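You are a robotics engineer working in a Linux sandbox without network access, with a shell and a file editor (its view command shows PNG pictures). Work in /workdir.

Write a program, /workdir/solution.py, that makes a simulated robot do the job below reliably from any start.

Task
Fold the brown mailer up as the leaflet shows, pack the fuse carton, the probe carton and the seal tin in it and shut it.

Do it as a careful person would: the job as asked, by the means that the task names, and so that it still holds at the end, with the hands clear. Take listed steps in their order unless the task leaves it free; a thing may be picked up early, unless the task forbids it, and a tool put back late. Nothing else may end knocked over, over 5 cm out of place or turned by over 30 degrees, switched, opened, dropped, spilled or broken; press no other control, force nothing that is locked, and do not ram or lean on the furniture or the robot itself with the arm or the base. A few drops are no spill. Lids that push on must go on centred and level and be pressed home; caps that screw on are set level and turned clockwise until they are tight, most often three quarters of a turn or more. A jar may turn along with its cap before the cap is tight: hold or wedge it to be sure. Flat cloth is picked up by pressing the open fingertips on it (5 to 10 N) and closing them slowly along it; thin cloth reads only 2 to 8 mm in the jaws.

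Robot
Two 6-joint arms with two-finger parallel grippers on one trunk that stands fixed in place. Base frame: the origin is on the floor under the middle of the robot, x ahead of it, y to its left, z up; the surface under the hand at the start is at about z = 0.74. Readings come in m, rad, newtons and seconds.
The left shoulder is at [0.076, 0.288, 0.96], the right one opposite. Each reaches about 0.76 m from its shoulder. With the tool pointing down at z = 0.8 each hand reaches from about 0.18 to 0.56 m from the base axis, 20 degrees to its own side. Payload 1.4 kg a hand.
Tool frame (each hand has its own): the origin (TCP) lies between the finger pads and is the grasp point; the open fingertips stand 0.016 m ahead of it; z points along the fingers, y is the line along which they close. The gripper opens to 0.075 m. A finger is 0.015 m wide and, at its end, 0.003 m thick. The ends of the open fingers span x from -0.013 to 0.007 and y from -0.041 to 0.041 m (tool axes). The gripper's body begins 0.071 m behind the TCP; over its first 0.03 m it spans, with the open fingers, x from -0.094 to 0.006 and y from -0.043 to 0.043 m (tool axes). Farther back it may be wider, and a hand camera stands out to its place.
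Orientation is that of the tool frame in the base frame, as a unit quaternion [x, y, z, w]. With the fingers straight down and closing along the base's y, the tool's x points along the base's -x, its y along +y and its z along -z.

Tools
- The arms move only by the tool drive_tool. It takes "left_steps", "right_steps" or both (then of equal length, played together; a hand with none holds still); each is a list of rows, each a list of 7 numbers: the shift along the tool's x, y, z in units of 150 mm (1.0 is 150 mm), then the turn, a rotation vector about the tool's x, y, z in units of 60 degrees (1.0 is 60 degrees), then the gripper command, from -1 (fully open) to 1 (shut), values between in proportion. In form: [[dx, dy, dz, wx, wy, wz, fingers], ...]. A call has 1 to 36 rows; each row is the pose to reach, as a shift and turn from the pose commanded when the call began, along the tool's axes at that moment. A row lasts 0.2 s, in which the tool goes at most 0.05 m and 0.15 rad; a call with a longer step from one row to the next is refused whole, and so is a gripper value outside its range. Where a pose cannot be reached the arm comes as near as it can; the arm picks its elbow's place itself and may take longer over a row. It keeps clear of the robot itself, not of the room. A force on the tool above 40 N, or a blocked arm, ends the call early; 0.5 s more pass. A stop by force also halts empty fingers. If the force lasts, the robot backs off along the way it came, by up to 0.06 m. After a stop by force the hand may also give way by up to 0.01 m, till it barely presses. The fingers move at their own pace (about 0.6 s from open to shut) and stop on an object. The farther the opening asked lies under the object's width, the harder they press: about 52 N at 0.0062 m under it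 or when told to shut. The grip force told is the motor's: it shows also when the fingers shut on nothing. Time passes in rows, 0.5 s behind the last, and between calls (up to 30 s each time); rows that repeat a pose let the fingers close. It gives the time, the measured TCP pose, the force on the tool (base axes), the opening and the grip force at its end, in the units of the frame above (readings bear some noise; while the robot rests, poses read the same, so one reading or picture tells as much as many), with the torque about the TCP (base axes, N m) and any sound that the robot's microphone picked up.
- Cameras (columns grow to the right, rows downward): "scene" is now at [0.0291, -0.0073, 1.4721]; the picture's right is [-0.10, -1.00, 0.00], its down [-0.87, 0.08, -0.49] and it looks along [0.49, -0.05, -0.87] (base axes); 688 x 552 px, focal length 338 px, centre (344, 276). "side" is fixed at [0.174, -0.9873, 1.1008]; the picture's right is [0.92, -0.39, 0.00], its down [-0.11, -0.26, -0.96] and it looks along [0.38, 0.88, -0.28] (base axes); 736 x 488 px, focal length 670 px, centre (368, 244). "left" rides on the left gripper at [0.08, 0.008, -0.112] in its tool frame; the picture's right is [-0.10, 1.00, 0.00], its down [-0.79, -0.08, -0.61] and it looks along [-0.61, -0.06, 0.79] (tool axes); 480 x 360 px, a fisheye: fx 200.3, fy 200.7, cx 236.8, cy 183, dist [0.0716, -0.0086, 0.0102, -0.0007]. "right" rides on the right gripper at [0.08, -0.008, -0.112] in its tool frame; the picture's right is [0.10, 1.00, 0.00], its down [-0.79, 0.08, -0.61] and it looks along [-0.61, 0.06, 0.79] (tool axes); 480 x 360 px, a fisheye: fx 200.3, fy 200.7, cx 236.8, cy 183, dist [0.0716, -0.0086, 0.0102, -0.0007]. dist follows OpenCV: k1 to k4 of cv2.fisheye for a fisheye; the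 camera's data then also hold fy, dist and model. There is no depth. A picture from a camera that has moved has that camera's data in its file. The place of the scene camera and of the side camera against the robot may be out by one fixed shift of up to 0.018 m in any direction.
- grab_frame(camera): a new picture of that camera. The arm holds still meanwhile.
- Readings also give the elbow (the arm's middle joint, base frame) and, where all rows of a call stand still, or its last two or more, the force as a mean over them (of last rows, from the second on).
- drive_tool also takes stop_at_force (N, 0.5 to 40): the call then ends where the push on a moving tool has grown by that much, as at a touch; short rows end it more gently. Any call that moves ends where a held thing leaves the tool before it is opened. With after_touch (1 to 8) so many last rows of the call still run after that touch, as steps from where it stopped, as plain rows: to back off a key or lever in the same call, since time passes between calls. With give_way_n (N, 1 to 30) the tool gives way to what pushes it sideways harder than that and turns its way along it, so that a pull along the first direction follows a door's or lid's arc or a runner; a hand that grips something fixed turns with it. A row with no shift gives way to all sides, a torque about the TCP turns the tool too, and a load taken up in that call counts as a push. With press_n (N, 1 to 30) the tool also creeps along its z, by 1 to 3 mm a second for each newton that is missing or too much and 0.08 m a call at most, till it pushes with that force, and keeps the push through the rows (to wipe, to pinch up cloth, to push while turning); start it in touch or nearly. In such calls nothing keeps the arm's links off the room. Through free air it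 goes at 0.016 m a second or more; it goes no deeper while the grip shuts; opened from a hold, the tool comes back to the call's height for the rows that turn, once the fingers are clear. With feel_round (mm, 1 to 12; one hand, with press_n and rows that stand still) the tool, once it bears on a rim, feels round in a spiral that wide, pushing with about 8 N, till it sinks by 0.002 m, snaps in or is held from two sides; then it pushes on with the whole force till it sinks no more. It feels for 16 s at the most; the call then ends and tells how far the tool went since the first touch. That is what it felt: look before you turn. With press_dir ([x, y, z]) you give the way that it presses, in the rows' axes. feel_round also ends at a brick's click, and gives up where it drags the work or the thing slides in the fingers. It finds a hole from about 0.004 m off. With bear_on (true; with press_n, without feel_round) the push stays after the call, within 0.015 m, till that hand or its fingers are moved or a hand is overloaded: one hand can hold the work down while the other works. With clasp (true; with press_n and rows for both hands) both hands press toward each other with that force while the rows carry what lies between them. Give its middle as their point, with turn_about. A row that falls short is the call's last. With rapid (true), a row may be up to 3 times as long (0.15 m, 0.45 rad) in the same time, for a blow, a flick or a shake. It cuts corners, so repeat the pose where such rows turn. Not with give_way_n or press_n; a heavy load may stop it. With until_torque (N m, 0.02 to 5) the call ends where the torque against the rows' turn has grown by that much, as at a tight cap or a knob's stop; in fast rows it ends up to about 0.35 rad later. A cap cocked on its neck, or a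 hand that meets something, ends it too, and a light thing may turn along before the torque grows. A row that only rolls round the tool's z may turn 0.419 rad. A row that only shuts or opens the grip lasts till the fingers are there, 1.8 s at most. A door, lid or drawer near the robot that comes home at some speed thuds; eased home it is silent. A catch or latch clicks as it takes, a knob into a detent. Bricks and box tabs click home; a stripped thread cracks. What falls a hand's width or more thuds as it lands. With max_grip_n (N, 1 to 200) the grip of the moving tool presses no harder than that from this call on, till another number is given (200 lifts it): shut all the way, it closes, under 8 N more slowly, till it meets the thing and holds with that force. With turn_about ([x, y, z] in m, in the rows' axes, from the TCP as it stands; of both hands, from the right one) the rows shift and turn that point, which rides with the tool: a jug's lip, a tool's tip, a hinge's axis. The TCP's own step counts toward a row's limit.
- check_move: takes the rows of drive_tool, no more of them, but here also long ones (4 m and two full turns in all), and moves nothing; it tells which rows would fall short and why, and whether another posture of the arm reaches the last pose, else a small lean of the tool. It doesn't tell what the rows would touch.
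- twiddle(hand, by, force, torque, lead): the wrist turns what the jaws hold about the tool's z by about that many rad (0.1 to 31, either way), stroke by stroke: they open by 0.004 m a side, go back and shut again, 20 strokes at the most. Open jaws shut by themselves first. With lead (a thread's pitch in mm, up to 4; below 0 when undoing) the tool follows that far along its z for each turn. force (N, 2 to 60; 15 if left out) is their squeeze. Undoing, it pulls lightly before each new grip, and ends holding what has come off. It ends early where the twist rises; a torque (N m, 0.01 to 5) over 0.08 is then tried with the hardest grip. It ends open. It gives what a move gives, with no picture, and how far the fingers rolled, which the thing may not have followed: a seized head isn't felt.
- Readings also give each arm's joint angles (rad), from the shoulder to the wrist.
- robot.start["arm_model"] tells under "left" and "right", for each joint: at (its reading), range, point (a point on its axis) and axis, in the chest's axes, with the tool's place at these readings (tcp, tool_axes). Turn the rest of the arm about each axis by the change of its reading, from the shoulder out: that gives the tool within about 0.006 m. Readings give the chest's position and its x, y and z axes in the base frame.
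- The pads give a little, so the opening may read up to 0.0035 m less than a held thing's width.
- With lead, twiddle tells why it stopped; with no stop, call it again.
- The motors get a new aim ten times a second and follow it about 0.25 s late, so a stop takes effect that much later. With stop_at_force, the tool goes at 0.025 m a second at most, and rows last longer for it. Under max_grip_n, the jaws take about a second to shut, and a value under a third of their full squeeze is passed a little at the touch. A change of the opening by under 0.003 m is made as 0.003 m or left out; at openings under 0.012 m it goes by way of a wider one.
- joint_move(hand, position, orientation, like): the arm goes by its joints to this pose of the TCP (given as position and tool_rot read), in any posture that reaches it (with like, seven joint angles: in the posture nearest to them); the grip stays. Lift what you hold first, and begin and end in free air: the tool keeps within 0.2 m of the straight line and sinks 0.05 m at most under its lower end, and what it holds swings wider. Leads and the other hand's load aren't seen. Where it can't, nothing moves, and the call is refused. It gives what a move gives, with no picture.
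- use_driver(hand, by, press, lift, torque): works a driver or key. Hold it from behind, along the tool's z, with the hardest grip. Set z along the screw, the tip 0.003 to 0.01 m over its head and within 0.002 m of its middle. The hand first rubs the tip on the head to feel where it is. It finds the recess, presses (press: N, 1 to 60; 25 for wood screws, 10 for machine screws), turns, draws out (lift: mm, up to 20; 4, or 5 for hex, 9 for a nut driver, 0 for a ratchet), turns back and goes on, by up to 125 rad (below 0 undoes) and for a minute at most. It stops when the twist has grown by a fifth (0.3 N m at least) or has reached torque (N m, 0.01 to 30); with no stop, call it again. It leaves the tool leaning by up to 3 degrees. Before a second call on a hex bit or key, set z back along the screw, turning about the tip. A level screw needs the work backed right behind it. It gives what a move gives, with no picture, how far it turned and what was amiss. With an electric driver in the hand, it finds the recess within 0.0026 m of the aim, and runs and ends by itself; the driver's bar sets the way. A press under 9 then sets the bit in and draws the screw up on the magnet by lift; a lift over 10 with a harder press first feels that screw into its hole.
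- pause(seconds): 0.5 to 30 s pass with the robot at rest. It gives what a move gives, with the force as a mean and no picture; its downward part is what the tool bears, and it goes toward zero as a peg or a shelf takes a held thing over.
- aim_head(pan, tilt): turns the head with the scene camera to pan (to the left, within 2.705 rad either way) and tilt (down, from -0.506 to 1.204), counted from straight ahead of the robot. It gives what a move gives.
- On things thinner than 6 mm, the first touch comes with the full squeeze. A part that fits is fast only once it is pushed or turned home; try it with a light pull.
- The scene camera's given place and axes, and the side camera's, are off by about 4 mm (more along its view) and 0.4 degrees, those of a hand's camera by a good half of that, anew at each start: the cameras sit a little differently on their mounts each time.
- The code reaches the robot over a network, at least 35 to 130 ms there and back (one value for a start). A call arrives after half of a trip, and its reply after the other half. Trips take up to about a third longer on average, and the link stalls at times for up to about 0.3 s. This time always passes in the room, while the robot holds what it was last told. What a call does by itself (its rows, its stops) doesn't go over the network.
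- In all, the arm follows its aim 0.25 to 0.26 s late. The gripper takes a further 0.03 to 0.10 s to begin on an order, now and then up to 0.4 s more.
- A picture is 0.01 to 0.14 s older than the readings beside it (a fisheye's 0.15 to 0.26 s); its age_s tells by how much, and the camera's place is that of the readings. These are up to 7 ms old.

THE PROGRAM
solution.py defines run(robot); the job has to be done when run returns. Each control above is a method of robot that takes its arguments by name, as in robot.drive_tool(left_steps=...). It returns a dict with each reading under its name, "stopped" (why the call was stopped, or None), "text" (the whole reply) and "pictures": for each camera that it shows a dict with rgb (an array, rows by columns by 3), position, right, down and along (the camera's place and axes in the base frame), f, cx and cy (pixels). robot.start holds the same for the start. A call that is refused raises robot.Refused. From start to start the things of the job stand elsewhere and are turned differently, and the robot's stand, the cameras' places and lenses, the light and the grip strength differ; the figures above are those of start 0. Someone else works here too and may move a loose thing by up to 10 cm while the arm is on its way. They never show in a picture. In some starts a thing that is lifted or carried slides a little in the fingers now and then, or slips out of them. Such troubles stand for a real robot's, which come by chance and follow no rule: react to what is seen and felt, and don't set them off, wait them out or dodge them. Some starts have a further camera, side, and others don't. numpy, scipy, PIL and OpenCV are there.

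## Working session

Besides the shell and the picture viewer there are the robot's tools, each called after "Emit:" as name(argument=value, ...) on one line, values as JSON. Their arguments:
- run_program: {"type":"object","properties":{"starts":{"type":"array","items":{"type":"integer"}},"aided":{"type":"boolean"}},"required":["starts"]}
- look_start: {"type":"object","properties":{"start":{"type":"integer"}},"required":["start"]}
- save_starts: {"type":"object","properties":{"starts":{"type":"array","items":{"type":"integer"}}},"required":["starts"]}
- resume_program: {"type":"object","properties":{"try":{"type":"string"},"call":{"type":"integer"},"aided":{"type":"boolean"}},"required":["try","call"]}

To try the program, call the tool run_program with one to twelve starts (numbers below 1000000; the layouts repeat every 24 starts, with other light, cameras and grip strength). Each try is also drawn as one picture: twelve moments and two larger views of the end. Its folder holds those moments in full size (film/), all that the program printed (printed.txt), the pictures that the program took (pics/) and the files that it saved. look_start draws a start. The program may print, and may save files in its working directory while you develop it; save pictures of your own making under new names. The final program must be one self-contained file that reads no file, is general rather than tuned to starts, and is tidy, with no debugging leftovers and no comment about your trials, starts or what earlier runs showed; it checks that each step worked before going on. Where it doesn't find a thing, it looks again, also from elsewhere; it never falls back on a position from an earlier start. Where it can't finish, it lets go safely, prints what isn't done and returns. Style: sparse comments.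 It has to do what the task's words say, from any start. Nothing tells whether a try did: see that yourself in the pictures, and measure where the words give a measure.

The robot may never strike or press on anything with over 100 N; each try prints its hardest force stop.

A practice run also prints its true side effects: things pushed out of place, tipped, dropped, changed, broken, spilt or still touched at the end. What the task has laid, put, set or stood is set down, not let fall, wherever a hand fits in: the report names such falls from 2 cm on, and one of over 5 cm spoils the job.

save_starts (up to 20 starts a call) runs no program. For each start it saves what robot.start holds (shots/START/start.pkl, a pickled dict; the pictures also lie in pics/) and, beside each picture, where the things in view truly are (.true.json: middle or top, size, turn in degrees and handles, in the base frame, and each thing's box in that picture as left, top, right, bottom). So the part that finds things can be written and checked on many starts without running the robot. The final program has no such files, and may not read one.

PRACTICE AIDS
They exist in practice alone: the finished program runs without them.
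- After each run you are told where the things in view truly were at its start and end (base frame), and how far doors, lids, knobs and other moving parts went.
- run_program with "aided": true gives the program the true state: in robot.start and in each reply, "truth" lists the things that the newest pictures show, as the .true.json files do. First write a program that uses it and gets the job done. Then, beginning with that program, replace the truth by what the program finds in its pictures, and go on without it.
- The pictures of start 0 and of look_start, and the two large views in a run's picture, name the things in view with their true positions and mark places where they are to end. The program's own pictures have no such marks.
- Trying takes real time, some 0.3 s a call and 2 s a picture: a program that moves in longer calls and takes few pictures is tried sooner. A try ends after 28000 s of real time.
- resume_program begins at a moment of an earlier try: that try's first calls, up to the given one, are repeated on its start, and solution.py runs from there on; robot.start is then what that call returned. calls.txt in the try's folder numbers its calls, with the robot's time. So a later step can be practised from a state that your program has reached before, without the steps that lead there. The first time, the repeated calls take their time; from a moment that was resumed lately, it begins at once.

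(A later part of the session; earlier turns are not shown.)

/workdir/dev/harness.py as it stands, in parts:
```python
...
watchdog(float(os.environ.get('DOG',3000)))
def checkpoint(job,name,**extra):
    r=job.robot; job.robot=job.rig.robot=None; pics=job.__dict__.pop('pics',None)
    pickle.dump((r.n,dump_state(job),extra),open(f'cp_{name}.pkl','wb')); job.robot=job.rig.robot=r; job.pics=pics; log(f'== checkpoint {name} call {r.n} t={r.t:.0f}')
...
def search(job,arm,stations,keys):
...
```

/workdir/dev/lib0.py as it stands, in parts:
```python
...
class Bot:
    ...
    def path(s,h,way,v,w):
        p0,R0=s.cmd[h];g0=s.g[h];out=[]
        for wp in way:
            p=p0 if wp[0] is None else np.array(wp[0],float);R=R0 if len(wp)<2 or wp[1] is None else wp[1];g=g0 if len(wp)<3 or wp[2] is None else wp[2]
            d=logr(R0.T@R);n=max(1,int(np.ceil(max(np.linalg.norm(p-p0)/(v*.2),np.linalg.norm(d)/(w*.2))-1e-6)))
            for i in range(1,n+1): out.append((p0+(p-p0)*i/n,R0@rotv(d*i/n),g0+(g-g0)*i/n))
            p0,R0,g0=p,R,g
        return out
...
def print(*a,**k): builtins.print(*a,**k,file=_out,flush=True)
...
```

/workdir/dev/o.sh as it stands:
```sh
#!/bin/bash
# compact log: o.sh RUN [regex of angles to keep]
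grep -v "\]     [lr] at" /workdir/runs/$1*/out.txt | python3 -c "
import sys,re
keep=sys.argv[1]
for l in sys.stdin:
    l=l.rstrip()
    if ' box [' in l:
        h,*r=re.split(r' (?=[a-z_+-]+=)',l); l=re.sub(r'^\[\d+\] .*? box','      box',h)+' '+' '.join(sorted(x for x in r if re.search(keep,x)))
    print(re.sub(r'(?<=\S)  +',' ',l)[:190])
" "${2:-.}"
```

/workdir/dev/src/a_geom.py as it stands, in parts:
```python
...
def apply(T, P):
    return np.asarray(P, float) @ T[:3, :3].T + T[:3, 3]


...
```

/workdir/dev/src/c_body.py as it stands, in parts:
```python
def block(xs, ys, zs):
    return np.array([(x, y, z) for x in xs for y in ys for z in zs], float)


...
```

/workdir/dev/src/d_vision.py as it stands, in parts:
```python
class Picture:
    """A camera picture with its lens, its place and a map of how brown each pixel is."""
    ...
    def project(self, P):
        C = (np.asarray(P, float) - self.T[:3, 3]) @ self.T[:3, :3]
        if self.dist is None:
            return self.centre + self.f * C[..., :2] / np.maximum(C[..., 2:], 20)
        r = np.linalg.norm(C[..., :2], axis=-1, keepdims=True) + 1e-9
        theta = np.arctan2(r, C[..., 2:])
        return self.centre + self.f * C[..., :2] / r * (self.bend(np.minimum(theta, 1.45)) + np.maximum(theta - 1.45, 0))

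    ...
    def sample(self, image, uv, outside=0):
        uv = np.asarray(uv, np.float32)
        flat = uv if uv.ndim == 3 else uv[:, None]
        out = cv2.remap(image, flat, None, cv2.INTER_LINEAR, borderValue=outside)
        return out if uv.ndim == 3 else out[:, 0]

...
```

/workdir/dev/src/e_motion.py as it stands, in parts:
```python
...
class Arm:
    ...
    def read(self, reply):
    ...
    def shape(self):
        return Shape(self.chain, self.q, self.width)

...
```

View /workdir/pics/m.png

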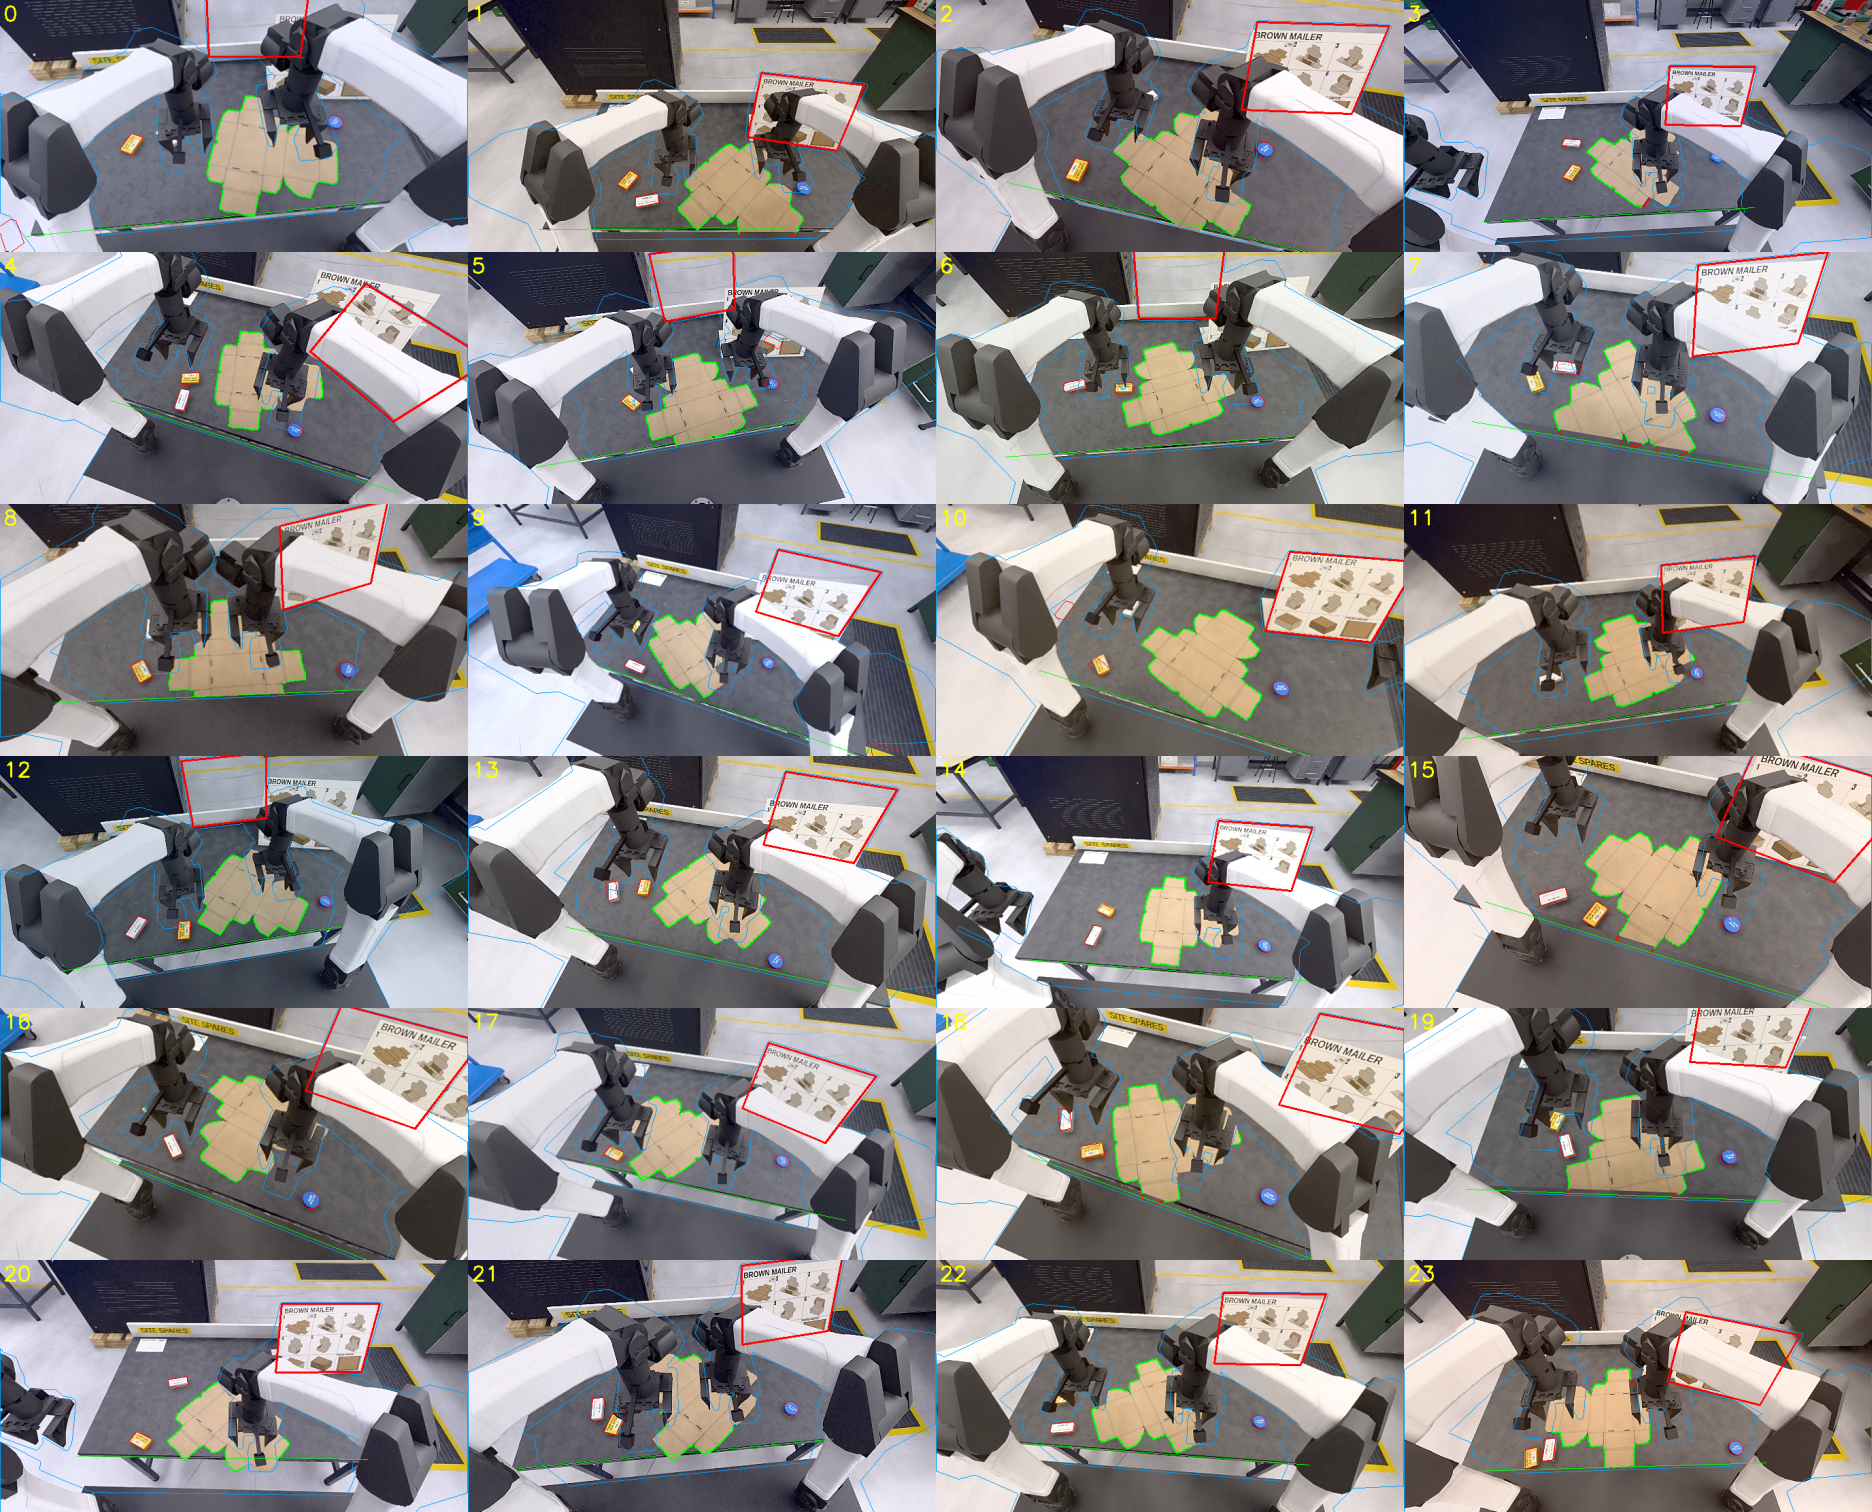

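```bash
cd /workdir/dev; python3 - <<'E'
import cv2,glob,numpy as np
def g(run,n,crop=None,s=1):
    f=glob.glob(f'/workdir/runs/048_start{run}/pics/{n}*.png');im=cv2.imread(f[0])
    if crop: im=im[crop[1]:crop[3],crop[0]:crop[2]]
    return cv2.resize(im,(480,360),interpolation=cv2.INTER_CUBIC)
W=np.vstack([np.hstack([g(23,'614_left'),g(10,'604_left'),g(10,'580_left')]),np.hstack([g(10,'624_left'),g(10,'621_scene',(100,180,420,420)),g(7,'645_scene',(100,180,420,420)) ])])
cv2.imwrite('/workdir/pics/m.png',W)
E
```

```text
Traceback (most recent call last):
  File "<stdin>", line 6, in <module>
  File "<stdin>", line 3, in g
IndexError: list index out of range
```

View /workdir/pics/m.png

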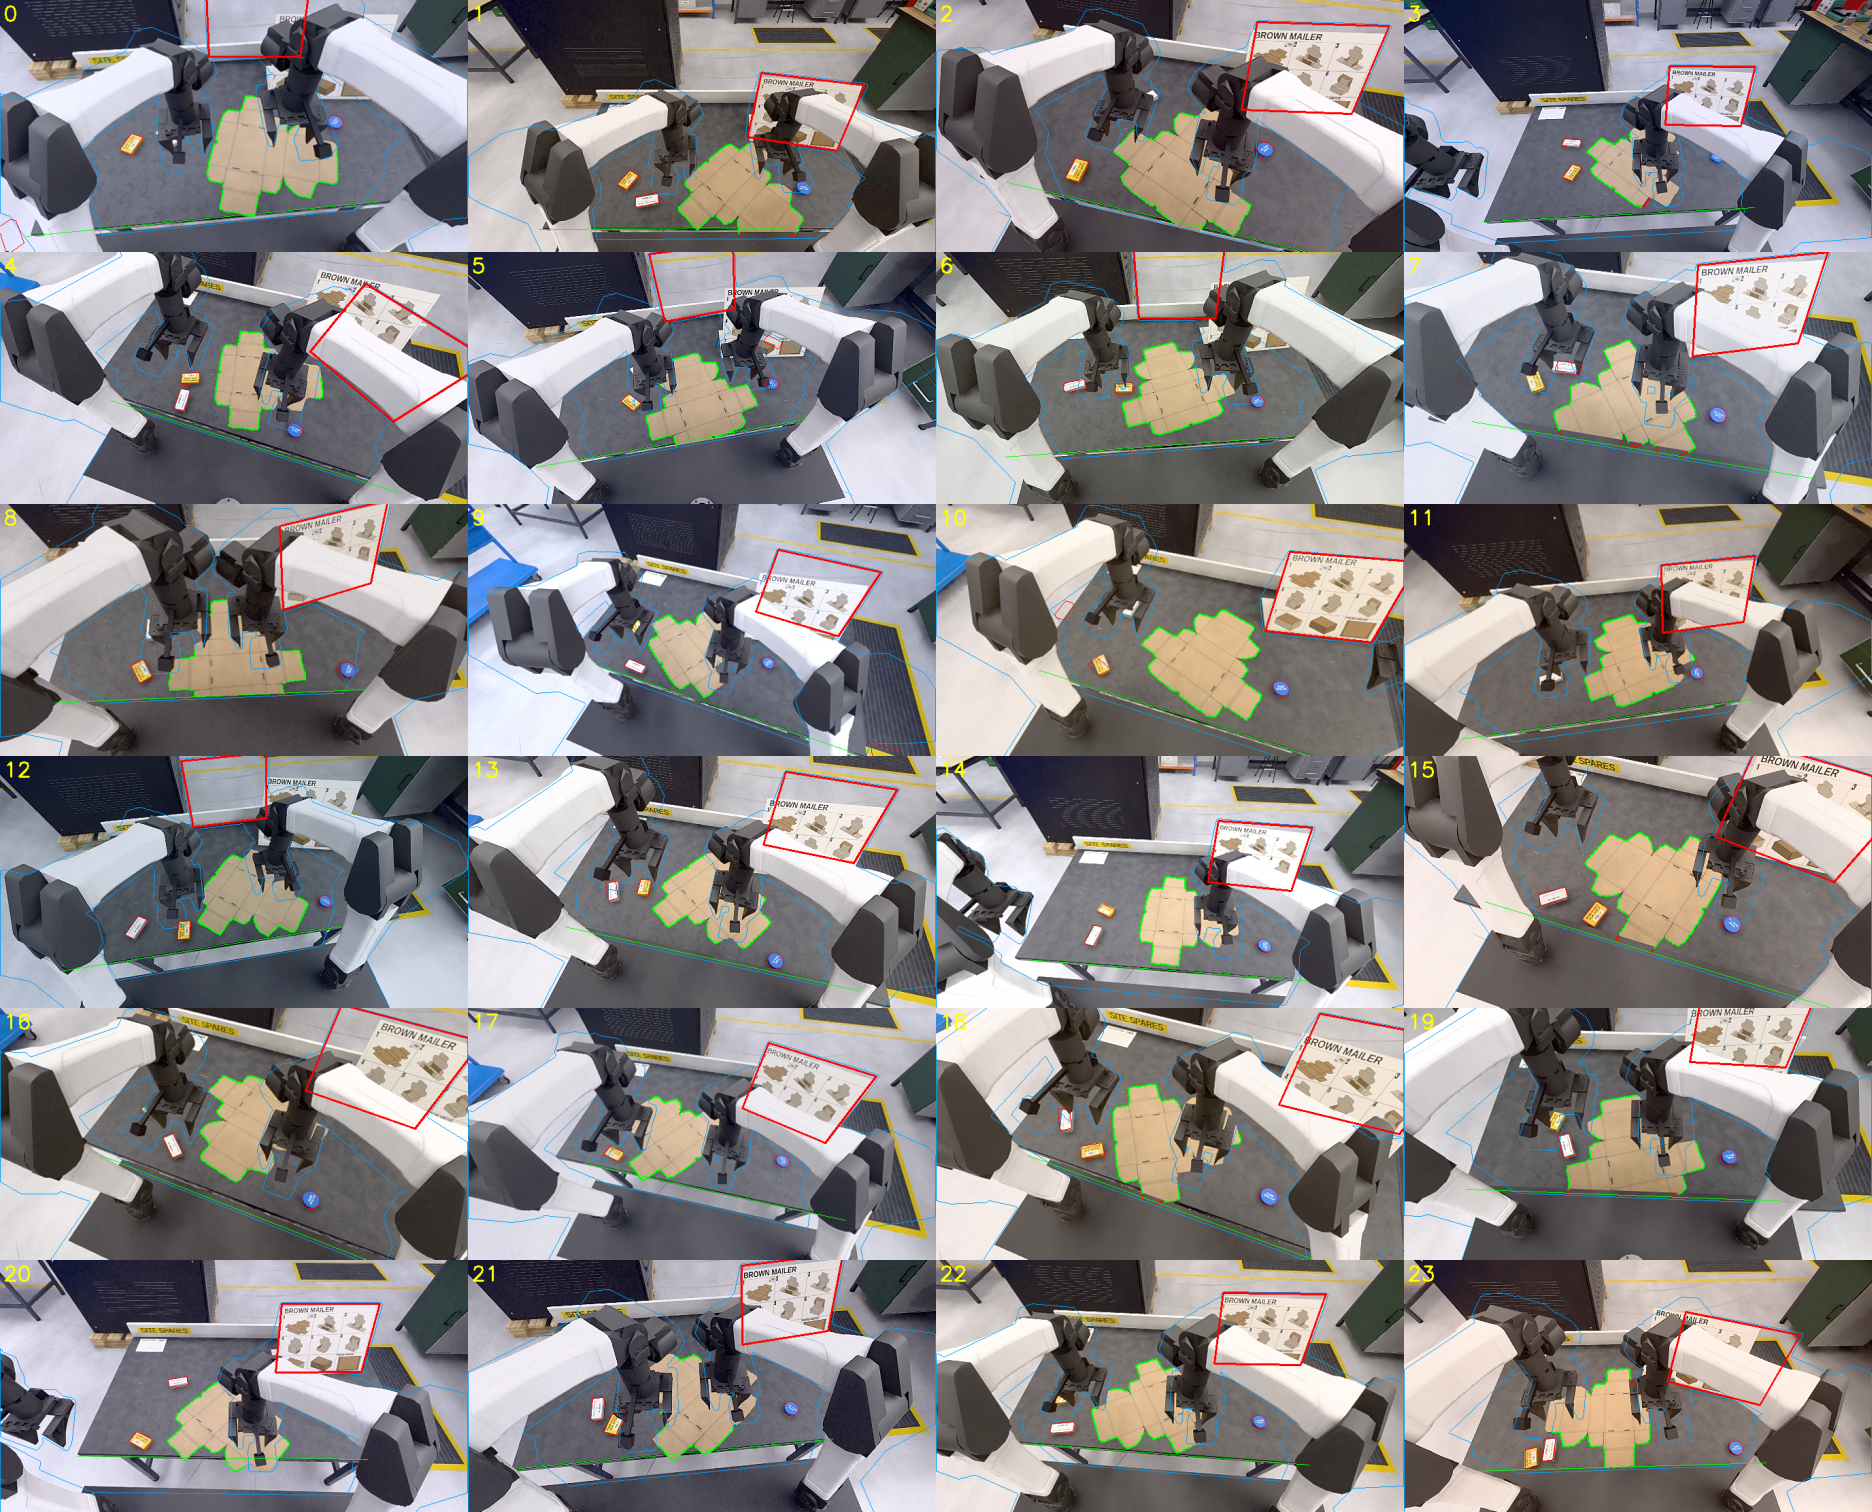

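```bash
cd /workdir/dev; cat > mm.py <<'E'
# mm.py cols width RUN/NAME[:crop] ...  (RUN like 048_start23, NAME a prefix in pics/ or the run folder)
import sys,glob,cv2,numpy as np,os
cols,w=int(sys.argv[1]),int(sys.argv[2]);ims=[];out='/workdir/pics/m.png'
if os.path.exists(out): os.remove(out)
for a in sys.argv[3:]:
    a,_,c=a.partition(':');r,n=a.split('/',1)
    fs=sorted(glob.glob(f'/workdir/runs/{r}/pics/{n}*.png'))or sorted(glob.glob(f'/workdir/runs/{r}/{n}*.[pj][np]g'))
    if not fs: print('missing',a)
    for f in fs:
        im=cv2.imread(f)
        if c: x0,y0,x1,y1=map(int,c.split(','));im=im[y0:y1,x0:x1]
        im=cv2.resize((255*(im/255)**.8).astype('u1'),(w,int(w*im.shape[0]/im.shape[1])),interpolation=cv2.INTER_CUBIC if im.shape[1]<w else cv2.INTER_AREA)
        cv2.putText(im,f.split('start')[-1].replace('/pics','')[:-4],(3,14),0,.5,(0,0,255),1);ims.append(im)
h=max(i.shape[0] for i in ims);W=np.zeros((h*-(-len(ims)//cols),cols*w,3),'u1')
for i,im in enumerate(ims): W[i//cols*h:i//cols*h+im.shape[0],i%cols*w:i%cols*w+w]=im
cv2.imwrite(out,W);print(len(ims),W.shape)
E
python3 mm.py 3 480 048_start23/614_left 048_start10/604_left 048_start10/580_left 048_start10/624_left 048_start10/621_scene:100,180,420,420 048_start23/645_scene:100,180,420,420
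```

```text
6 (720, 1440, 3)
```

View /workdir/pics/m.png

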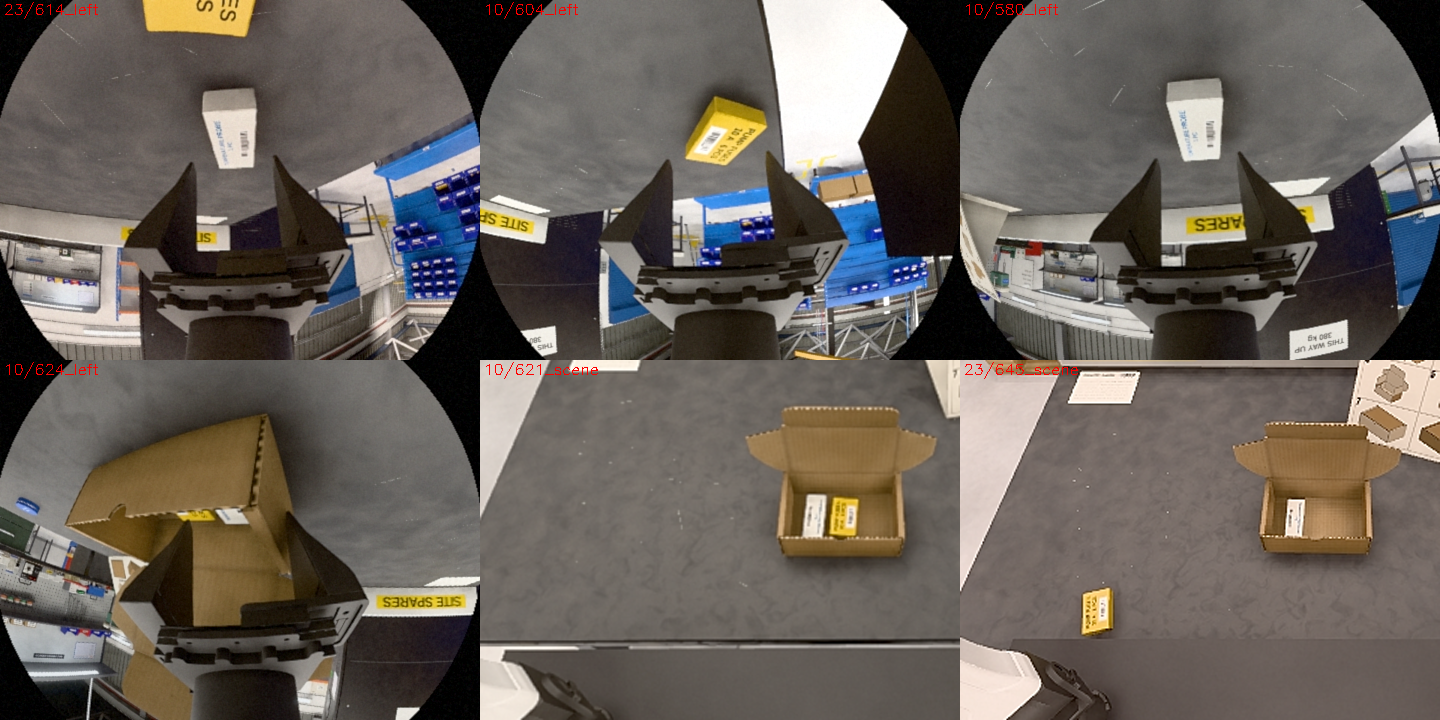

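```bash
cd /workdir/dev; cat env.py | head -30; cat > /tmp/col.py <<'E'
exec(open('/workdir/dev/env.py').read())
def load(run,n):
    f=sorted(glob.glob(f'/workdir/runs/{run}/pics/{n}*.png'))[-1];d=json.load(open(f[:-4]+'.json'));d['rgb']=cv2.imread(f)[...,::-1];return Picture(f.split('_')[-1][:-4],d)
def stats(tag,px):
    r,g,b=(px+8).T;print(f'{tag:22s}',*[f'{k} '+'/'.join('%.2f'%v for v in np.percentile(a,(10,50,90))) for k,a in (('lum',g/100),('r/g',np.log(r/g)),('g/b',np.log(g/b)))])
def area(pic,T,xs,ys,z):
    P=apply(T,block(np.linspace(*xs,15),np.linspace(*ys,15),[z]));return pic.sample(pic.colour,pic.project(P))
E
cat > /tmp/c2.py <<'E'
exec(open('/tmp/col.py').read())
import glob
rows=[]
for run,n,crop in (('048_start10','621_scene',(280,250,400,330)),('048_start23','645_scene',(280,240,400,320)),('048_start7','*_scene',(270,230,420,330))):
    p=load(run,n);c=p.colour[crop[1]:crop[3],crop[0]:crop[2]]+8
    rg,gb=np.log(c[...,0]/c[...,1]),np.log(c[...,1]/c[...,2])
    ims=[c[...,::-1].clip(0,255).astype('u1'),cv2.applyColorMap((rg/.5*255).clip(0,255).astype('u1'),cv2.COLORMAP_JET),cv2.applyColorMap((gb/1.5*255).clip(0,255).astype('u1'),cv2.COLORMAP_JET),cv2.applyColorMap(((gb-2*rg+.25)/1.5*255).clip(0,255).astype('u1'),cv2.COLORMAP_JET)]
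    rows.append(np.hstack([cv2.resize(i,(330,220),interpolation=0) for i in ims]));print(p.cast)
cv2.imwrite('/workdir/pics/m.png',np.vstack(rows))
E
python3 /tmp/c2.py
```

```text
import sys,glob,pickle,json,os,time
for _f in sorted(glob.glob('/workdir/dev/src/*.py')): exec(compile(open(_f).read(),_f,'exec'))
np.set_printoptions(precision=1,suppress=True,linewidth=200)
def start(s): return pickle.load(open(f'/workdir/shots/{s}/start.pkl','rb'))
def truth(s):
    T={}
    for f in glob.glob(f'/workdir/shots/{s}/pics/*.true.json'):
        for t in json.load(open(f))['things']: T[t['name']]=t
    return T
SHORT={'front wall':'front','back wall':'back','lid':'lid','tuck flap':'tuck'}
for _s,_t in(('right','+'),('left','-')):
    for _a,_b in(('front ear','front_ear'),('back ear','back_ear'),('lid wing','wing'),('outer wall','outer'),('wall top','top'),('inner wall','inner')): SHORT[_s+' '+_a]=_b+_t
def true_box(things):
    if isinstance(things,list): things={t['name']:t for t in things}
    b=things['brown mailer'];parts={SHORT[n[13:]]:t for n,t in things.items() if n[13:] in SHORT}
    M=Mailer(np.eye(4),{k:t['now'] for k,t in parts.items()});F=M.frames()
    A=[vec(0,0,1.5)];B=[np.array(b['centre'])*1000]
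    for k,t in parts.items():
        if all(a in parts for a in lineage(k)[:-1]) or not any(abs(t['now'])>1 for t in parts.values()):
            pt=crease_line(k)[0].copy()
            if 'ear' in k: pt[1]=96.2*(1 if 'back' in k else -1)
            if 'wing' in k: pt[1]=187.9
            A.append(apply(F[k],pt));B.append(np.array(t['pivot'])*1000)
    A=np.array(A)[:,:2];B=np.array(B)[:,:2];a,c=A-A.mean(0),B-B.mean(0)
    yaw=np.degrees(np.arctan2(np.sum(a[:,0]*c[:,1]-a[:,1]*c[:,0]),np.sum(a*c))) if len(A)>3 else b['yaw']
    t=B.mean(0)-rot(EZ,yaw)[:2,:2]@A.mean(0);M.T=flat_pose(*t,yaw);M.known=set(parts);M.tilt=b['tilt'];return M
def overlay(pic,box,k=2,full=False):
    im=cv2.resize((255*(pic.rgb/255)**.75).astype('u1'),None,fx=k,fy=k,interpolation=cv2.INTER_CUBIC)
    cs,_=cv2.findContours(cv2.resize(pic.hidden,None,fx=k,fy=k,interpolation=0),cv2.RETR_LIST,cv2.CHAIN_APPROX_SIMPLE);cv2.drawContours(im,cs,-1,(0,160,255),1)
    if box is None: return im
[1.1 1.  0.9]
[1.1 1.  0.9]
[1.  1.  1.1]
```

View /workdir/pics/m.png

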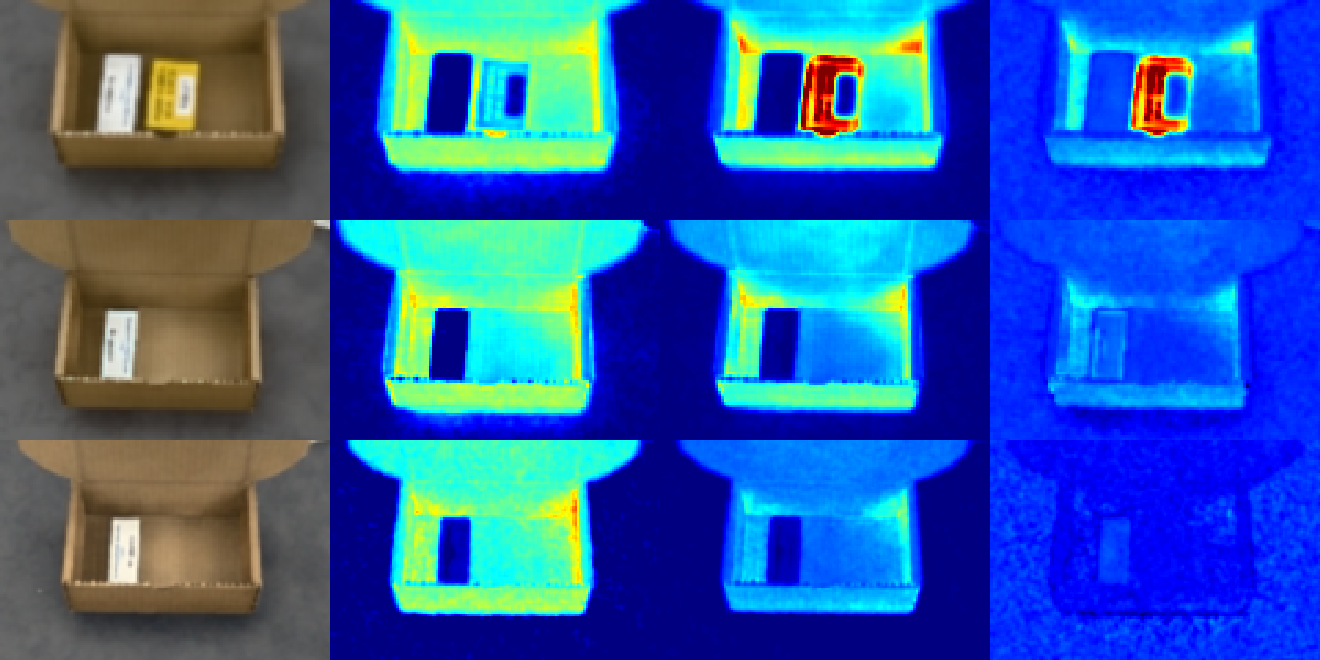

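```bash
cd /workdir/runs; for s in 23 10 0 7; do echo "=== $s"; grep -h "\-\- " 048_start$s/out.txt | sed 's/.*-- //' | uniq -c | awk '$1>1' | tr -s ' \n' ' '; echo; done; sed -n '/DONE 1 /,/DONE 2 /p' 048_start23/out.txt | grep "fit\|slid on [lr]" | cut -c1-150 | tr -s ' '; sed -n '/DONE 8/,$p' 048_start0/out.txt > /tmp/x.txt; mkdir -p 999_tmp; cp /tmp/x.txt 999_tmp/out.txt; ../dev/o.sh 999 'front=|back=|outer\+|top\+|inner\+|ear\+' | sed -n '8,48p' | cut -c1-160
```

```text
=== 23
 7 move the mailer 2 start the front wall 2 start the tuck flap 2 start the right side 2 start the left side 5 pack the probe carton 
=== 10
 5 move the mailer 2 start the front wall 2 start the tuck flap 3 start the right side 2 start the left side 2 pack the fuse carton 
=== 0
 2 move the mailer 2 start the front wall 2 start the tuck flap 2 start the right side 3 roll the right side in 
=== 7
 6 move the mailer 2 start the front wall 2 start the tuck flap 2 start the right side 2 start the left side 5 pack the probe carton 
[60] fit m=1.00 n=261 [427. 53.2 740. ] 2.5 | true [431, 51, 741] 2.0 
[68] slid on l at [ 25.7 167.8 6. ] off [ 6.2 -1.6 3. ] push [-5.4 2.1 -6.3] felt [-2.8 1.7 -6.7] w 0.0
[69] slid on r at [ 2.3 -48.9 3. ] off [-4.6 9.4 0. ] push [ 3.2 0.5 -7.7] felt [ 3.8 0.7 -7.9] w 0.0
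[74] fit m=1.00 n=177 [431.3 88. 740. ] 46.8 | true [435, 85, 742] 46.0 
[77] fit m=0.99 n=321 [431.2 87.2 740. ] 46.7 | true [435, 85, 742] 46.0 
[85] slid on l at [-57.4 101.2 7.1] off [13.8 -0.4 4.1] push [ -5. -2.5 -11.7] felt [-4.3 -0.6 -7.5] w 0.0
[86] slid on r at [102.5 -48. 2.8] off [-1. -7.4 -0.2] push [ 2.1 3.6 -8.3] felt [ 2.8 2.8 -8.7] w 0.0
[91] fit m=1.00 n=154 [431.7 103.6 740. ] 81.0 | true [436, 100, 742] 80.0 
[94] fit m=1.00 n=247 [431.6 103.2 740. ] 81.0 | true [436, 100, 742] 80.0 
[102] slid on l at [148.8 19.9 4.8] off [-1.7 -5.3 1.7] push [ 1.1 6.7 -5.3] felt [ 0.8 3.4 -9.9] w 0.0
[103] slid on r at [-71.4 40.4 5.1] off [ 1.9 -8.3 2.1] push [-1.7 -0.2 -5.5] felt [-2.5 -0.3 -3.9] w 0.0
[108] fit m=1.00 n=166 [435.9 132.6 740. ] 122.0 | true [440, 128, 742] 121.0 
[111] fit m=0.99 n=257 [435.3 132.1 740. ] 121.9 | true [440, 128, 742] 121.0 
[119] slid on l at [117.1 -43. 5.5] off [-14. 2. 2.5] push [ 6.6 3.7 -4.5] felt [ 4.9 2.1 -7.3] w 0.0
[120] slid on r at [-18.7 121.3 5.4] off [ 7.8 -6.7 2.4] push [-4.8 2.1 -5.3] felt [-3.5 1.4 -5.8] w 0.0
[125] fit m=1.00 n=193 [415. 139.8 740. ] 148.2 | true [420, 136, 742] 147.0 
[128] fit m=0.99 n=339 [414.7 139.1 740. ] 148.2 | true [420, 136, 742] 147.0 
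[136] slid on l at [126.8 -62.7 5.1] off [-5.2 -1.3 2.1] push [ 3.3 2.1 -9. ] felt [ 2.9 2.3 -6.2] w 0.0
[137] slid on r at [-41.2 76.5 4.3] off [ 3.9 -2.8 1.3] push [-0.8 -3.2 -8.7] felt [-1. 0.2 -7. ] w 0.0
[142] fit m=1.00 n=179 [398.1 164. 740. ] 164.9 | true [404, 160, 742] 164.0 
[145] fit m=1.00 n=277 [398.6 163.8 740. ] 164.8 | true [404, 160, 742] 164.0 
[153] slid on l at [40.8 38.2 6.5] off [-6.8 4.3 3.5] push [ 6.2 -0.3 -1.4] felt [ 2.1 1.8 -3.2] w 0.0
[154] slid on r at [-84.9 219.4 4. ] off [-6.8 1.6 0.9] push [ 0.5 3.5 -6.6] felt [ 1.4 3.5 -6.2] w 0.0
[159] fit m=0.99 n=173 [392.5 53.1 740. ] 175.9 | true [396, 49, 742] 175.0 
[162] fit m=1.00 n=340 [392.4 52.2 740. ] 175.9 | true [396, 49, 742] 175.0 
[170] slid on l at [-23.2 -91.7 6. ] off [-8.1 -3.5 3.1] push [ 3. 2.4 -8.7] felt [ 3.9 2. -5.3] w 0.0
[171] slid on r at [ 36.5 122.9 2.2] off [ 5.6 -2.9 -0.8] push [-0.5 3.3 -8.5] felt [-0.9 1.8 -7.5] w 0.0
[176] fit m=0.99 n=172 [387.9 42.8 740. ] 178.2 | true [392, 39, 742] 177.0 
[325] fit m=1.00 n=383 [430.1 3. 739.9] -90.4 | true [435, -4, 741] -92.0 inner+=4~1(2) outer+=1~0(0)
[330] pry in r at [236.3 -11.1 0.3] off [ 0.4 -11.1 -8.6] push [-4.2 -0.2 0.5] felt [-4.7 1.8 -0.4] w 45.9
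      box [435, -4, 741] -92.0 0 back=72 back_ear+=82 front=76 front_ear+=80 inner+=2 top+=4
[332] pry up r at [219.3 -10.4 42.2] off [ 3.6 0.7 -1. ] push [-4.6 -0.4 -2.5] felt [-5.1 -0.6 -0.8] w 45.9
      box [435, -4, 741] -92.0 0 back=72 back_ear+=82 front=76 front_ear+=80 inner+=18 outer+=1 top+=26
[336] -- start the right side
[338] fit m=1.00 n=386 [430.1 2.9 739.9] -90.4 | true [435, -4, 741] -92.0 inner+=10~1(4) outer+=1~0(0)
[341] under r at [222.5 -0.5 3.3] off [-0.8 -0.5 -0.8] push [ 0.4 -0.9 0. ] felt [-1.6 -0.6 0.6] w 36.7
      box [435, -4, 741] -92.0 0 back=72 back_ear+=82 front=76 front_ear+=80 inner+=4 top+=8
[343] creased r at [ 73.9 -2.8 116.2] off [-0.1 -2.8 -1.3] push [-0.7 -0.7 -0.1] felt [-2.1 1.5 0.7] w 36.7
      box [435, -4, 741] -92.0 0 back=72 back_ear+=93 front=76 front_ear+=92 inner+=11 outer+=91 top+=18
[347] -- lift the right side
[349] fit m=1.00 n=446 [430.3 2.9 739.9] -90.4 | true [435, -4, 741] -92.0 outer+=49~0(48) inner+=15~1(5)
[354] fit m=0.97 n=385 [430.6 4.1 739.9] -90.5 | true [435, -4, 741] -92.0
[356] on ears l at [-102.9 1. 70.7] off [0.6 1. 0.3] push [-0.5 -0.8 -6.9] felt [ 0.8 0.6 -8.2] w 67.0
      box [435, -4, 741] -92.0 0 back=72 front=76 inner+=5 outer+=48 top+=10
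[358] ears held l at [-103.3 -0.2 59.8] off [0.1 1.3 1.2] push [ 0.3 -0.4 -12.3] felt [ 1.4 0.5 -13.2] w 23.1
      box [435, -4, 741] -92.0 0 back=87 front=88 inner+=5 top+=10
[362] top loaded r at [ 86.9 -13. 81.1] off [ 2.1 -5. -6.4] push [-6.1 1.1 -6.5] felt [-5.8 0.8 -4.4] w 0.0
      box [435, -4, 741] -92.0 0 back_ear+=90 front_ear+=90 inner+=13 outer+=90 top+=43
[364] top broken r at [ 72.7 -14.8 53.1] off [-5.4 -6.8 -6.8] push [ 1.5 -1.2 -4.7] felt [ 0.6 0.1 -4.5] w 0.0
      box [435, -4, 741] -92.0 0 back_ear+=90 front=88 front_ear+=90 inner+=31 outer+=90 top+=99
[368] fit m=0.97 n=441 [430.5 3.2 739.9] -90.4 | true [435, -4, 741] -92.0 outer+=50~0(50) top+=44~3(54) inner+=26~3(14)
[371] half r at [54.8 -8.5 65.2] off [ 9.5 -0.5 -0.2] push [-2.9 1.7 -6. ] felt [-3.3 2.4 -5.4] w 68.7
      box [435, -4, 741] -92.0 0 back_ear+=100 front_ear+=88 inner+=28 outer+=79 top+=81
[373] more r at [72.2 -6.8 33.1] off [1.6 1.2 2.9] push [-0.7 0.8 -3.2] felt [-1.6 1.9 -3.6] w 28.6
      box [435, -4, 741] -91.0 0 back_ear+=90 front=88 front_ear+=90 inner+=56 outer+=89 top+=98
[375] rolled r at [82.4 -5.2 38.6] off [-8.4 2.8 8.2] push [1.3 0.4 0.6] felt [-3.6 2.6 -4.4] w 18.4
      box [436, -4, 744] -91.0 2 back_ear+=90 front=88 front_ear+=90 inner+=80 outer+=90 top+=85
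[377] astride r at [ 88.9 -20.9 92.8] off [-2.6 1.1 20.8] push [ -2.8 6.9 -12. ] felt [ -2.4 7.3 -13.9] w 19.0
      box [451, 1, 741] -84.0 0 back_ear+=90 front=90 front_ear+=90 inner+=84 outer+=90 top+=82
[379] palm on r at [ 87.7 -19.4 86.4] off [-3.8 2.6 14.4] push [ -1.7 4.3 -26.5] felt [ -3.8 7.5 -28.1] w 20.1
      box [451, 1, 741] -84.0 0 back_ear+=90 front=90 front_ear+=90 inner+=84 outer+=90 top+=82
[381] shut r at [ 87.6 -17.3 78.7] off [-7.9 4.7 6.7] push [ 1.1 -0.4 -20.1] felt [ -0.2 3.6 -19.5] w 21.8
      box [451, 1, 741] -84.0 0 back_ear+=90 front=90 front_ear+=90 inner+=86 outer+=90 top+=81
[383] pressed r at [ 87.9 -18.2 69.8] off [-7.6 3.8 -2.2] push [ 2.5 -3.5 -22.9] felt [ -0.6 2. -23.8] w 23.1
      box [451, 1, 741] -84.0 0 back_ear+=90 front=90 front_ear+=90 inner+=86 outer+=90 top+=81
[385] palm on r at [ 86.8 -16. 71.6] off [-4.7 6. -0.4] push [ 2. -4.1 -20.5] felt [ -5.9 5.2 -24.2] w 22.1
      box [451, 1, 741] -84.0 0 back_ear+=90 front=90 front_ear+=90 inner+=89 outer+=90 top+=79
[387] shut r at [ 88. -17.6 71.2] off [-7.5 4.4 -0.8] push [ 2.3 -3.2 -21.3] felt [ -0.8 2.8 -23.7] w 21.8
      box [451, 1, 741] -84.0 0 back_ear+=90 front=90 front_ear+=90 inner+=89 outer+=90 top+=79grep: warning: stray \ before -
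grep: warning: stray \ before -
grep: warning: stray \ before -
grep: warning: stray \ before -
```

```bash
cd /workdir/runs; cat > ../dev/o2.sh <<'E'
#!/bin/bash
# o2.sh RUNDIR FROM TO TAGS ANGLES : one line per note
sed -n "/$2/,/$3/p" /workdir/runs/$1/out.txt | python3 -c "
import sys,re
tags,keep=sys.argv[1:3];cur=None
def num(s): return ','.join('%.0f'%float(v) for v in s.split())
for l in sys.stdin:
    l=l.rstrip()
    m=re.match(r'\[(\d+)\] (.*) ([lr]) at \[(.*?)\] off \[(.*?)\] push \[(.*?)\] felt \[(.*?)\] w (.*)',l)
    if m:
        cur=re.search(tags,m[2])
        if cur: print(f'\n{m[1]} {m[2]} {m[3]} @{num(m[4])} o{num(m[5])} f{num(m[7])} w{num(m[8])}',end='')
    elif ' box [' in l:
        h,*r=re.split(r' (?=[a-z_+-]+=)',l)
        if cur: print(' |',re.sub(r'^.* box \[(.*)\] (\S+?)\.0 ',r'\1 \2 t',h).replace(', ',','),*sorted(x.replace('=','') for x in r if re.search(keep,x)),end='')
    elif l.startswith('   !') or (re.search(tags,l) and not 'checkpoint' in l): print('\n'+re.sub(r'\s+',' ',l)[:150],end='')
print()
" "$4" "${5:-.}"
E
chmod +x ../dev/o2.sh; for s in 23 10 7; do echo == $s; ../dev/o2.sh 048_start$s 'DONE 8' 'DONE 9' 'half|more|rolled|astride|palm|shut|pressed' '^(front=|back=|outer\+|top\+|inner\+)'; done; echo == 0;  ../dev/o2.sh 048_start0 '^.387' 'FAIL' 'fit|astride|pressed' '^(front=|back=|outer\+|top\+|inner\+)' | head -16
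```

```text
== 23

440 half r @51,-8,66 o5,0,-2 f-2,2,-4 w67 | 435,-2,741 -91 t0 inner+24 outer+77 top+84
442 more r @71,-5,35 o1,3,4 f-1,1,-3 w29 | 435,-1,741 -91 t0 front88 inner+53 outer+90 top+98
444 rolled r @82,-3,41 o-9,5,11 f-4,3,-4 w17 | 437,-1,744 -90 t2 front88 inner+82 outer+90 top+83
446 astride r @88,-21,81 o-3,1,9 f-1,2,-6 w17 | 448,4,741 -85 t0 front90 inner+98 outer+90 top+74
448 palm on r @89,-19,72 o-3,3,-0 f-1,2,-20 w16 | 448,4,741 -85 t0 front90 inner+102 outer+90 top+72
450 shut r @89,-18,72 o-7,4,-0 f2,0,-18 w16 | 448,4,741 -85 t0 front90 inner+102 outer+90 top+72
452 pressed r @90,-21,70 o-6,1,-2 f2,0,-25 w16 | 448,4,741 -85 t0 front90 inner+102 outer+90 top+72
454 palm on r @88,-21,71 o-4,1,-1 f-0,1,-25 w19 | 448,4,741 -85 t0 front90 inner+101 outer+90 top+73
456 shut r @90,-20,71 o-5,2,-1 f2,-4,-24 w16 | 448,3,742 -85 t0 front90 inner+102 outer+90 top+72
458 pressed r @90,-21,70 o-5,1,-2 f3,-3,-26 w16 | 448,3,742 -85 t0 front90 inner+102 outer+90 top+72
 ![460] heard: click, click
460 palm on r @90,-22,69 o-2,-0,-3 f0,-1,-7 w18 | 448,3,741 -85 t0 front91 inner+90 outer+90 top+90
462 shut r @93,-22,69 o-3,-0,-3 f2,-2,-7 w9 | 448,3,741 -85 t0 front91 inner+90 outer+90 top+90
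464 pressed r @94,-24,69 o-2,-2,-3 f2,-1,-26 w9 | 448,3,741 -86 t0 front91 inner+90 outer+90 top+90
== 10

422 half r @49,-8,63 o3,-0,1 f-2,2,-4 w67 | 429,-2,741 -91 t0 inner+30 outer+86 top+77
424 more r @70,-8,29 o-1,0,-1 f-1,1,-1 w30 | 432,-1,741 -90 t0 front90 inner+72 outer+89 top+85
426 rolled r @82,-7,34 o-8,1,4 f-2,2,-2 w15 | 432,0,744 -90 t1 front90 inner+97 outer+90 top+74
 ![428] heard: click, click
428 astride r @93,-22,70 o1,-0,-2 f-0,1,-1 w17 | 436,3,741 -87 t0 back89 inner+98 outer+90 top+82
430 palm on r @92,-21,71 o0,1,-1 f-0,2,-23 w17 | 436,3,741 -87 t0 back89 inner+89 outer+90 top+90
432 shut r @93,-20,71 o-3,2,-1 f-1,0,-20 w12 | 436,3,741 -87 t0 back89 inner+89 outer+90 top+91
434 pressed r @95,-23,68 o-0,-1,-4 f-1,-0,-27 w12 | 436,3,741 -87 t0 back89 inner+89 outer+90 top+91
== 7

461 half r @46,-9,63 o0,-1,1 f-2,2,-4 w66 | 431,-4,741 -90 t0 front87 inner+34 outer+84 top+74
463 more r @71,-7,31 o-1,1,2 f-1,1,-2 w28 | 431,-4,741 -90 t0 front87 inner+56 outer+90 top+99
 ![465] stopped in row 4 (right hand): the held thing left the tool; the commanded pose is now the measured one
468 rolled r @85,-4,35 o-6,4,4 f-1,0,-1 w12 | 433,-1,743 -89 t1 front84 inner+108 outer+90 top+69
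470 astride r @91,-21,72 o-0,1,0 f0,0,-0 w18 | 433,-1,741 -89 t0 back90 inner+105 outer+90 top+70
472 palm on r @91,-20,72 o-1,2,0 f-1,1,-21 w18 | 433,-1,741 -89 t0 back90 inner+104 outer+90 top+71
474 shut r @92,-20,73 o-4,2,1 f-0,0,-19 w13 | 433,-1,741 -89 t0 back90 inner+106 outer+90 top+69
476 pressed r @94,-23,68 o-2,-1,-4 f-1,3,-27 w13 | 433,-1,741 -89 t0 back90 inner+106 outer+90 top+69
478 palm on r @90,-23,70 o-2,-1,-2 f-1,2,-26 w18 | 433,-1,741 -89 t0 back90 inner+105 outer+90 top+71
480 shut r @93,-22,72 o-3,0,-0 f-1,1,-26 w12 | 433,-1,741 -89 t0 back90 inner+107 outer+90 top+69
482 pressed r @93,-22,70 o-2,-0,-2 f0,-2,-27 w12 | 433,-1,741 -89 t0 back90 inner+107 outer+90 top+69
 ![484] heard: click, click
484 palm on r @89,-22,69 o-2,0,-3 f0,-0,-8 w18 | 433,-1,741 -89 t0 back90 inner+90 outer+90 top+90
486 shut r @93,-21,70 o-3,1,-2 f2,-2,-9 w9 | 433,-1,741 -90 t0 back90 inner+90 outer+90 top+90
488 pressed r @94,-22,70 o-2,-0,-2 f2,-3,-25 w8 | 433,-1,741 -90 t0 back90 inner+90 outer+90 top+90
== 0

389 pressed r @88,-18,71 o-8,4,-1 f0,-0,-25 w22 | 451,1,741 -84 t0 front90 inner+90 outer+90 top+78
395 pressed r @89,-20,71 o-6,2,-1 f0,-2,-26 w17 | 451,1,741 -85 t0 front90 inner+98 outer+89 top+74
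[403] fit m=0.99 n=244 [445.4 9.6 739.9] -83.7 | true [450, 1, 741] -85.0 front=91~6(nan) back=81~0(nan) outer+=56~1(nan) top+=2~5(nan) inner+=105~5(n
[406] fit m=0.91 n=361 [445.2 9.2 739.9] -83.7 | true [450, 1, 741] -85.0
[420] fit m=0.90 n=463 [447.1 8.4 739.9] -84.3 | true [452, 1, 741] -86.0 outer+=50~0(50) top+=50~4(52) inner+=117~6(59)
429 astride r @90,21,120 o-2,43,48 f-3,-0,-10 w18 | 466,10,741 -76 t0 inner+56 outer+43 top+65
 ![431] stopped in row 10 (right hand): the arm was blocked (hand on something outside); the commanded pose is now the measured one
 ![435] stopped in row 21 (right hand): the arm was blocked (hand on something outside); the commanded pose is now the measured one
 ![439] stopped in row 16 (right hand): the arm was blocked (hand on something outside); the commanded pose is now the measured one
441 pressed r @119,-11,65 o0,0,0 f1,0,-0 w0 | 455,17,741 -82 t0 back82 inner+92 top+90
 ![443] stopped in row 12 (right hand): the arm was blocked (hand on something outside); the commanded pose is now the measured one
 ![447] stopped in row 18 (right hand): the arm was blocked (hand on something outside); the commanded pose is now the measured one
 ![451] stopped in row 14 (right hand): the arm was blocked (hand on something outside); the commanded pose is now the measured one
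453 pressed r @115,-8,67 o0,0,0 f-1,-2,-1 w0 | 459,17,741 -82 t0 front80 inner+93 outer+1 top+88
459 pressed r @112,-15,68 o16,7,-4 f-3,-2,-22 w0 | 459,17,741 -82 t0 front80 inner+93 top+90
```

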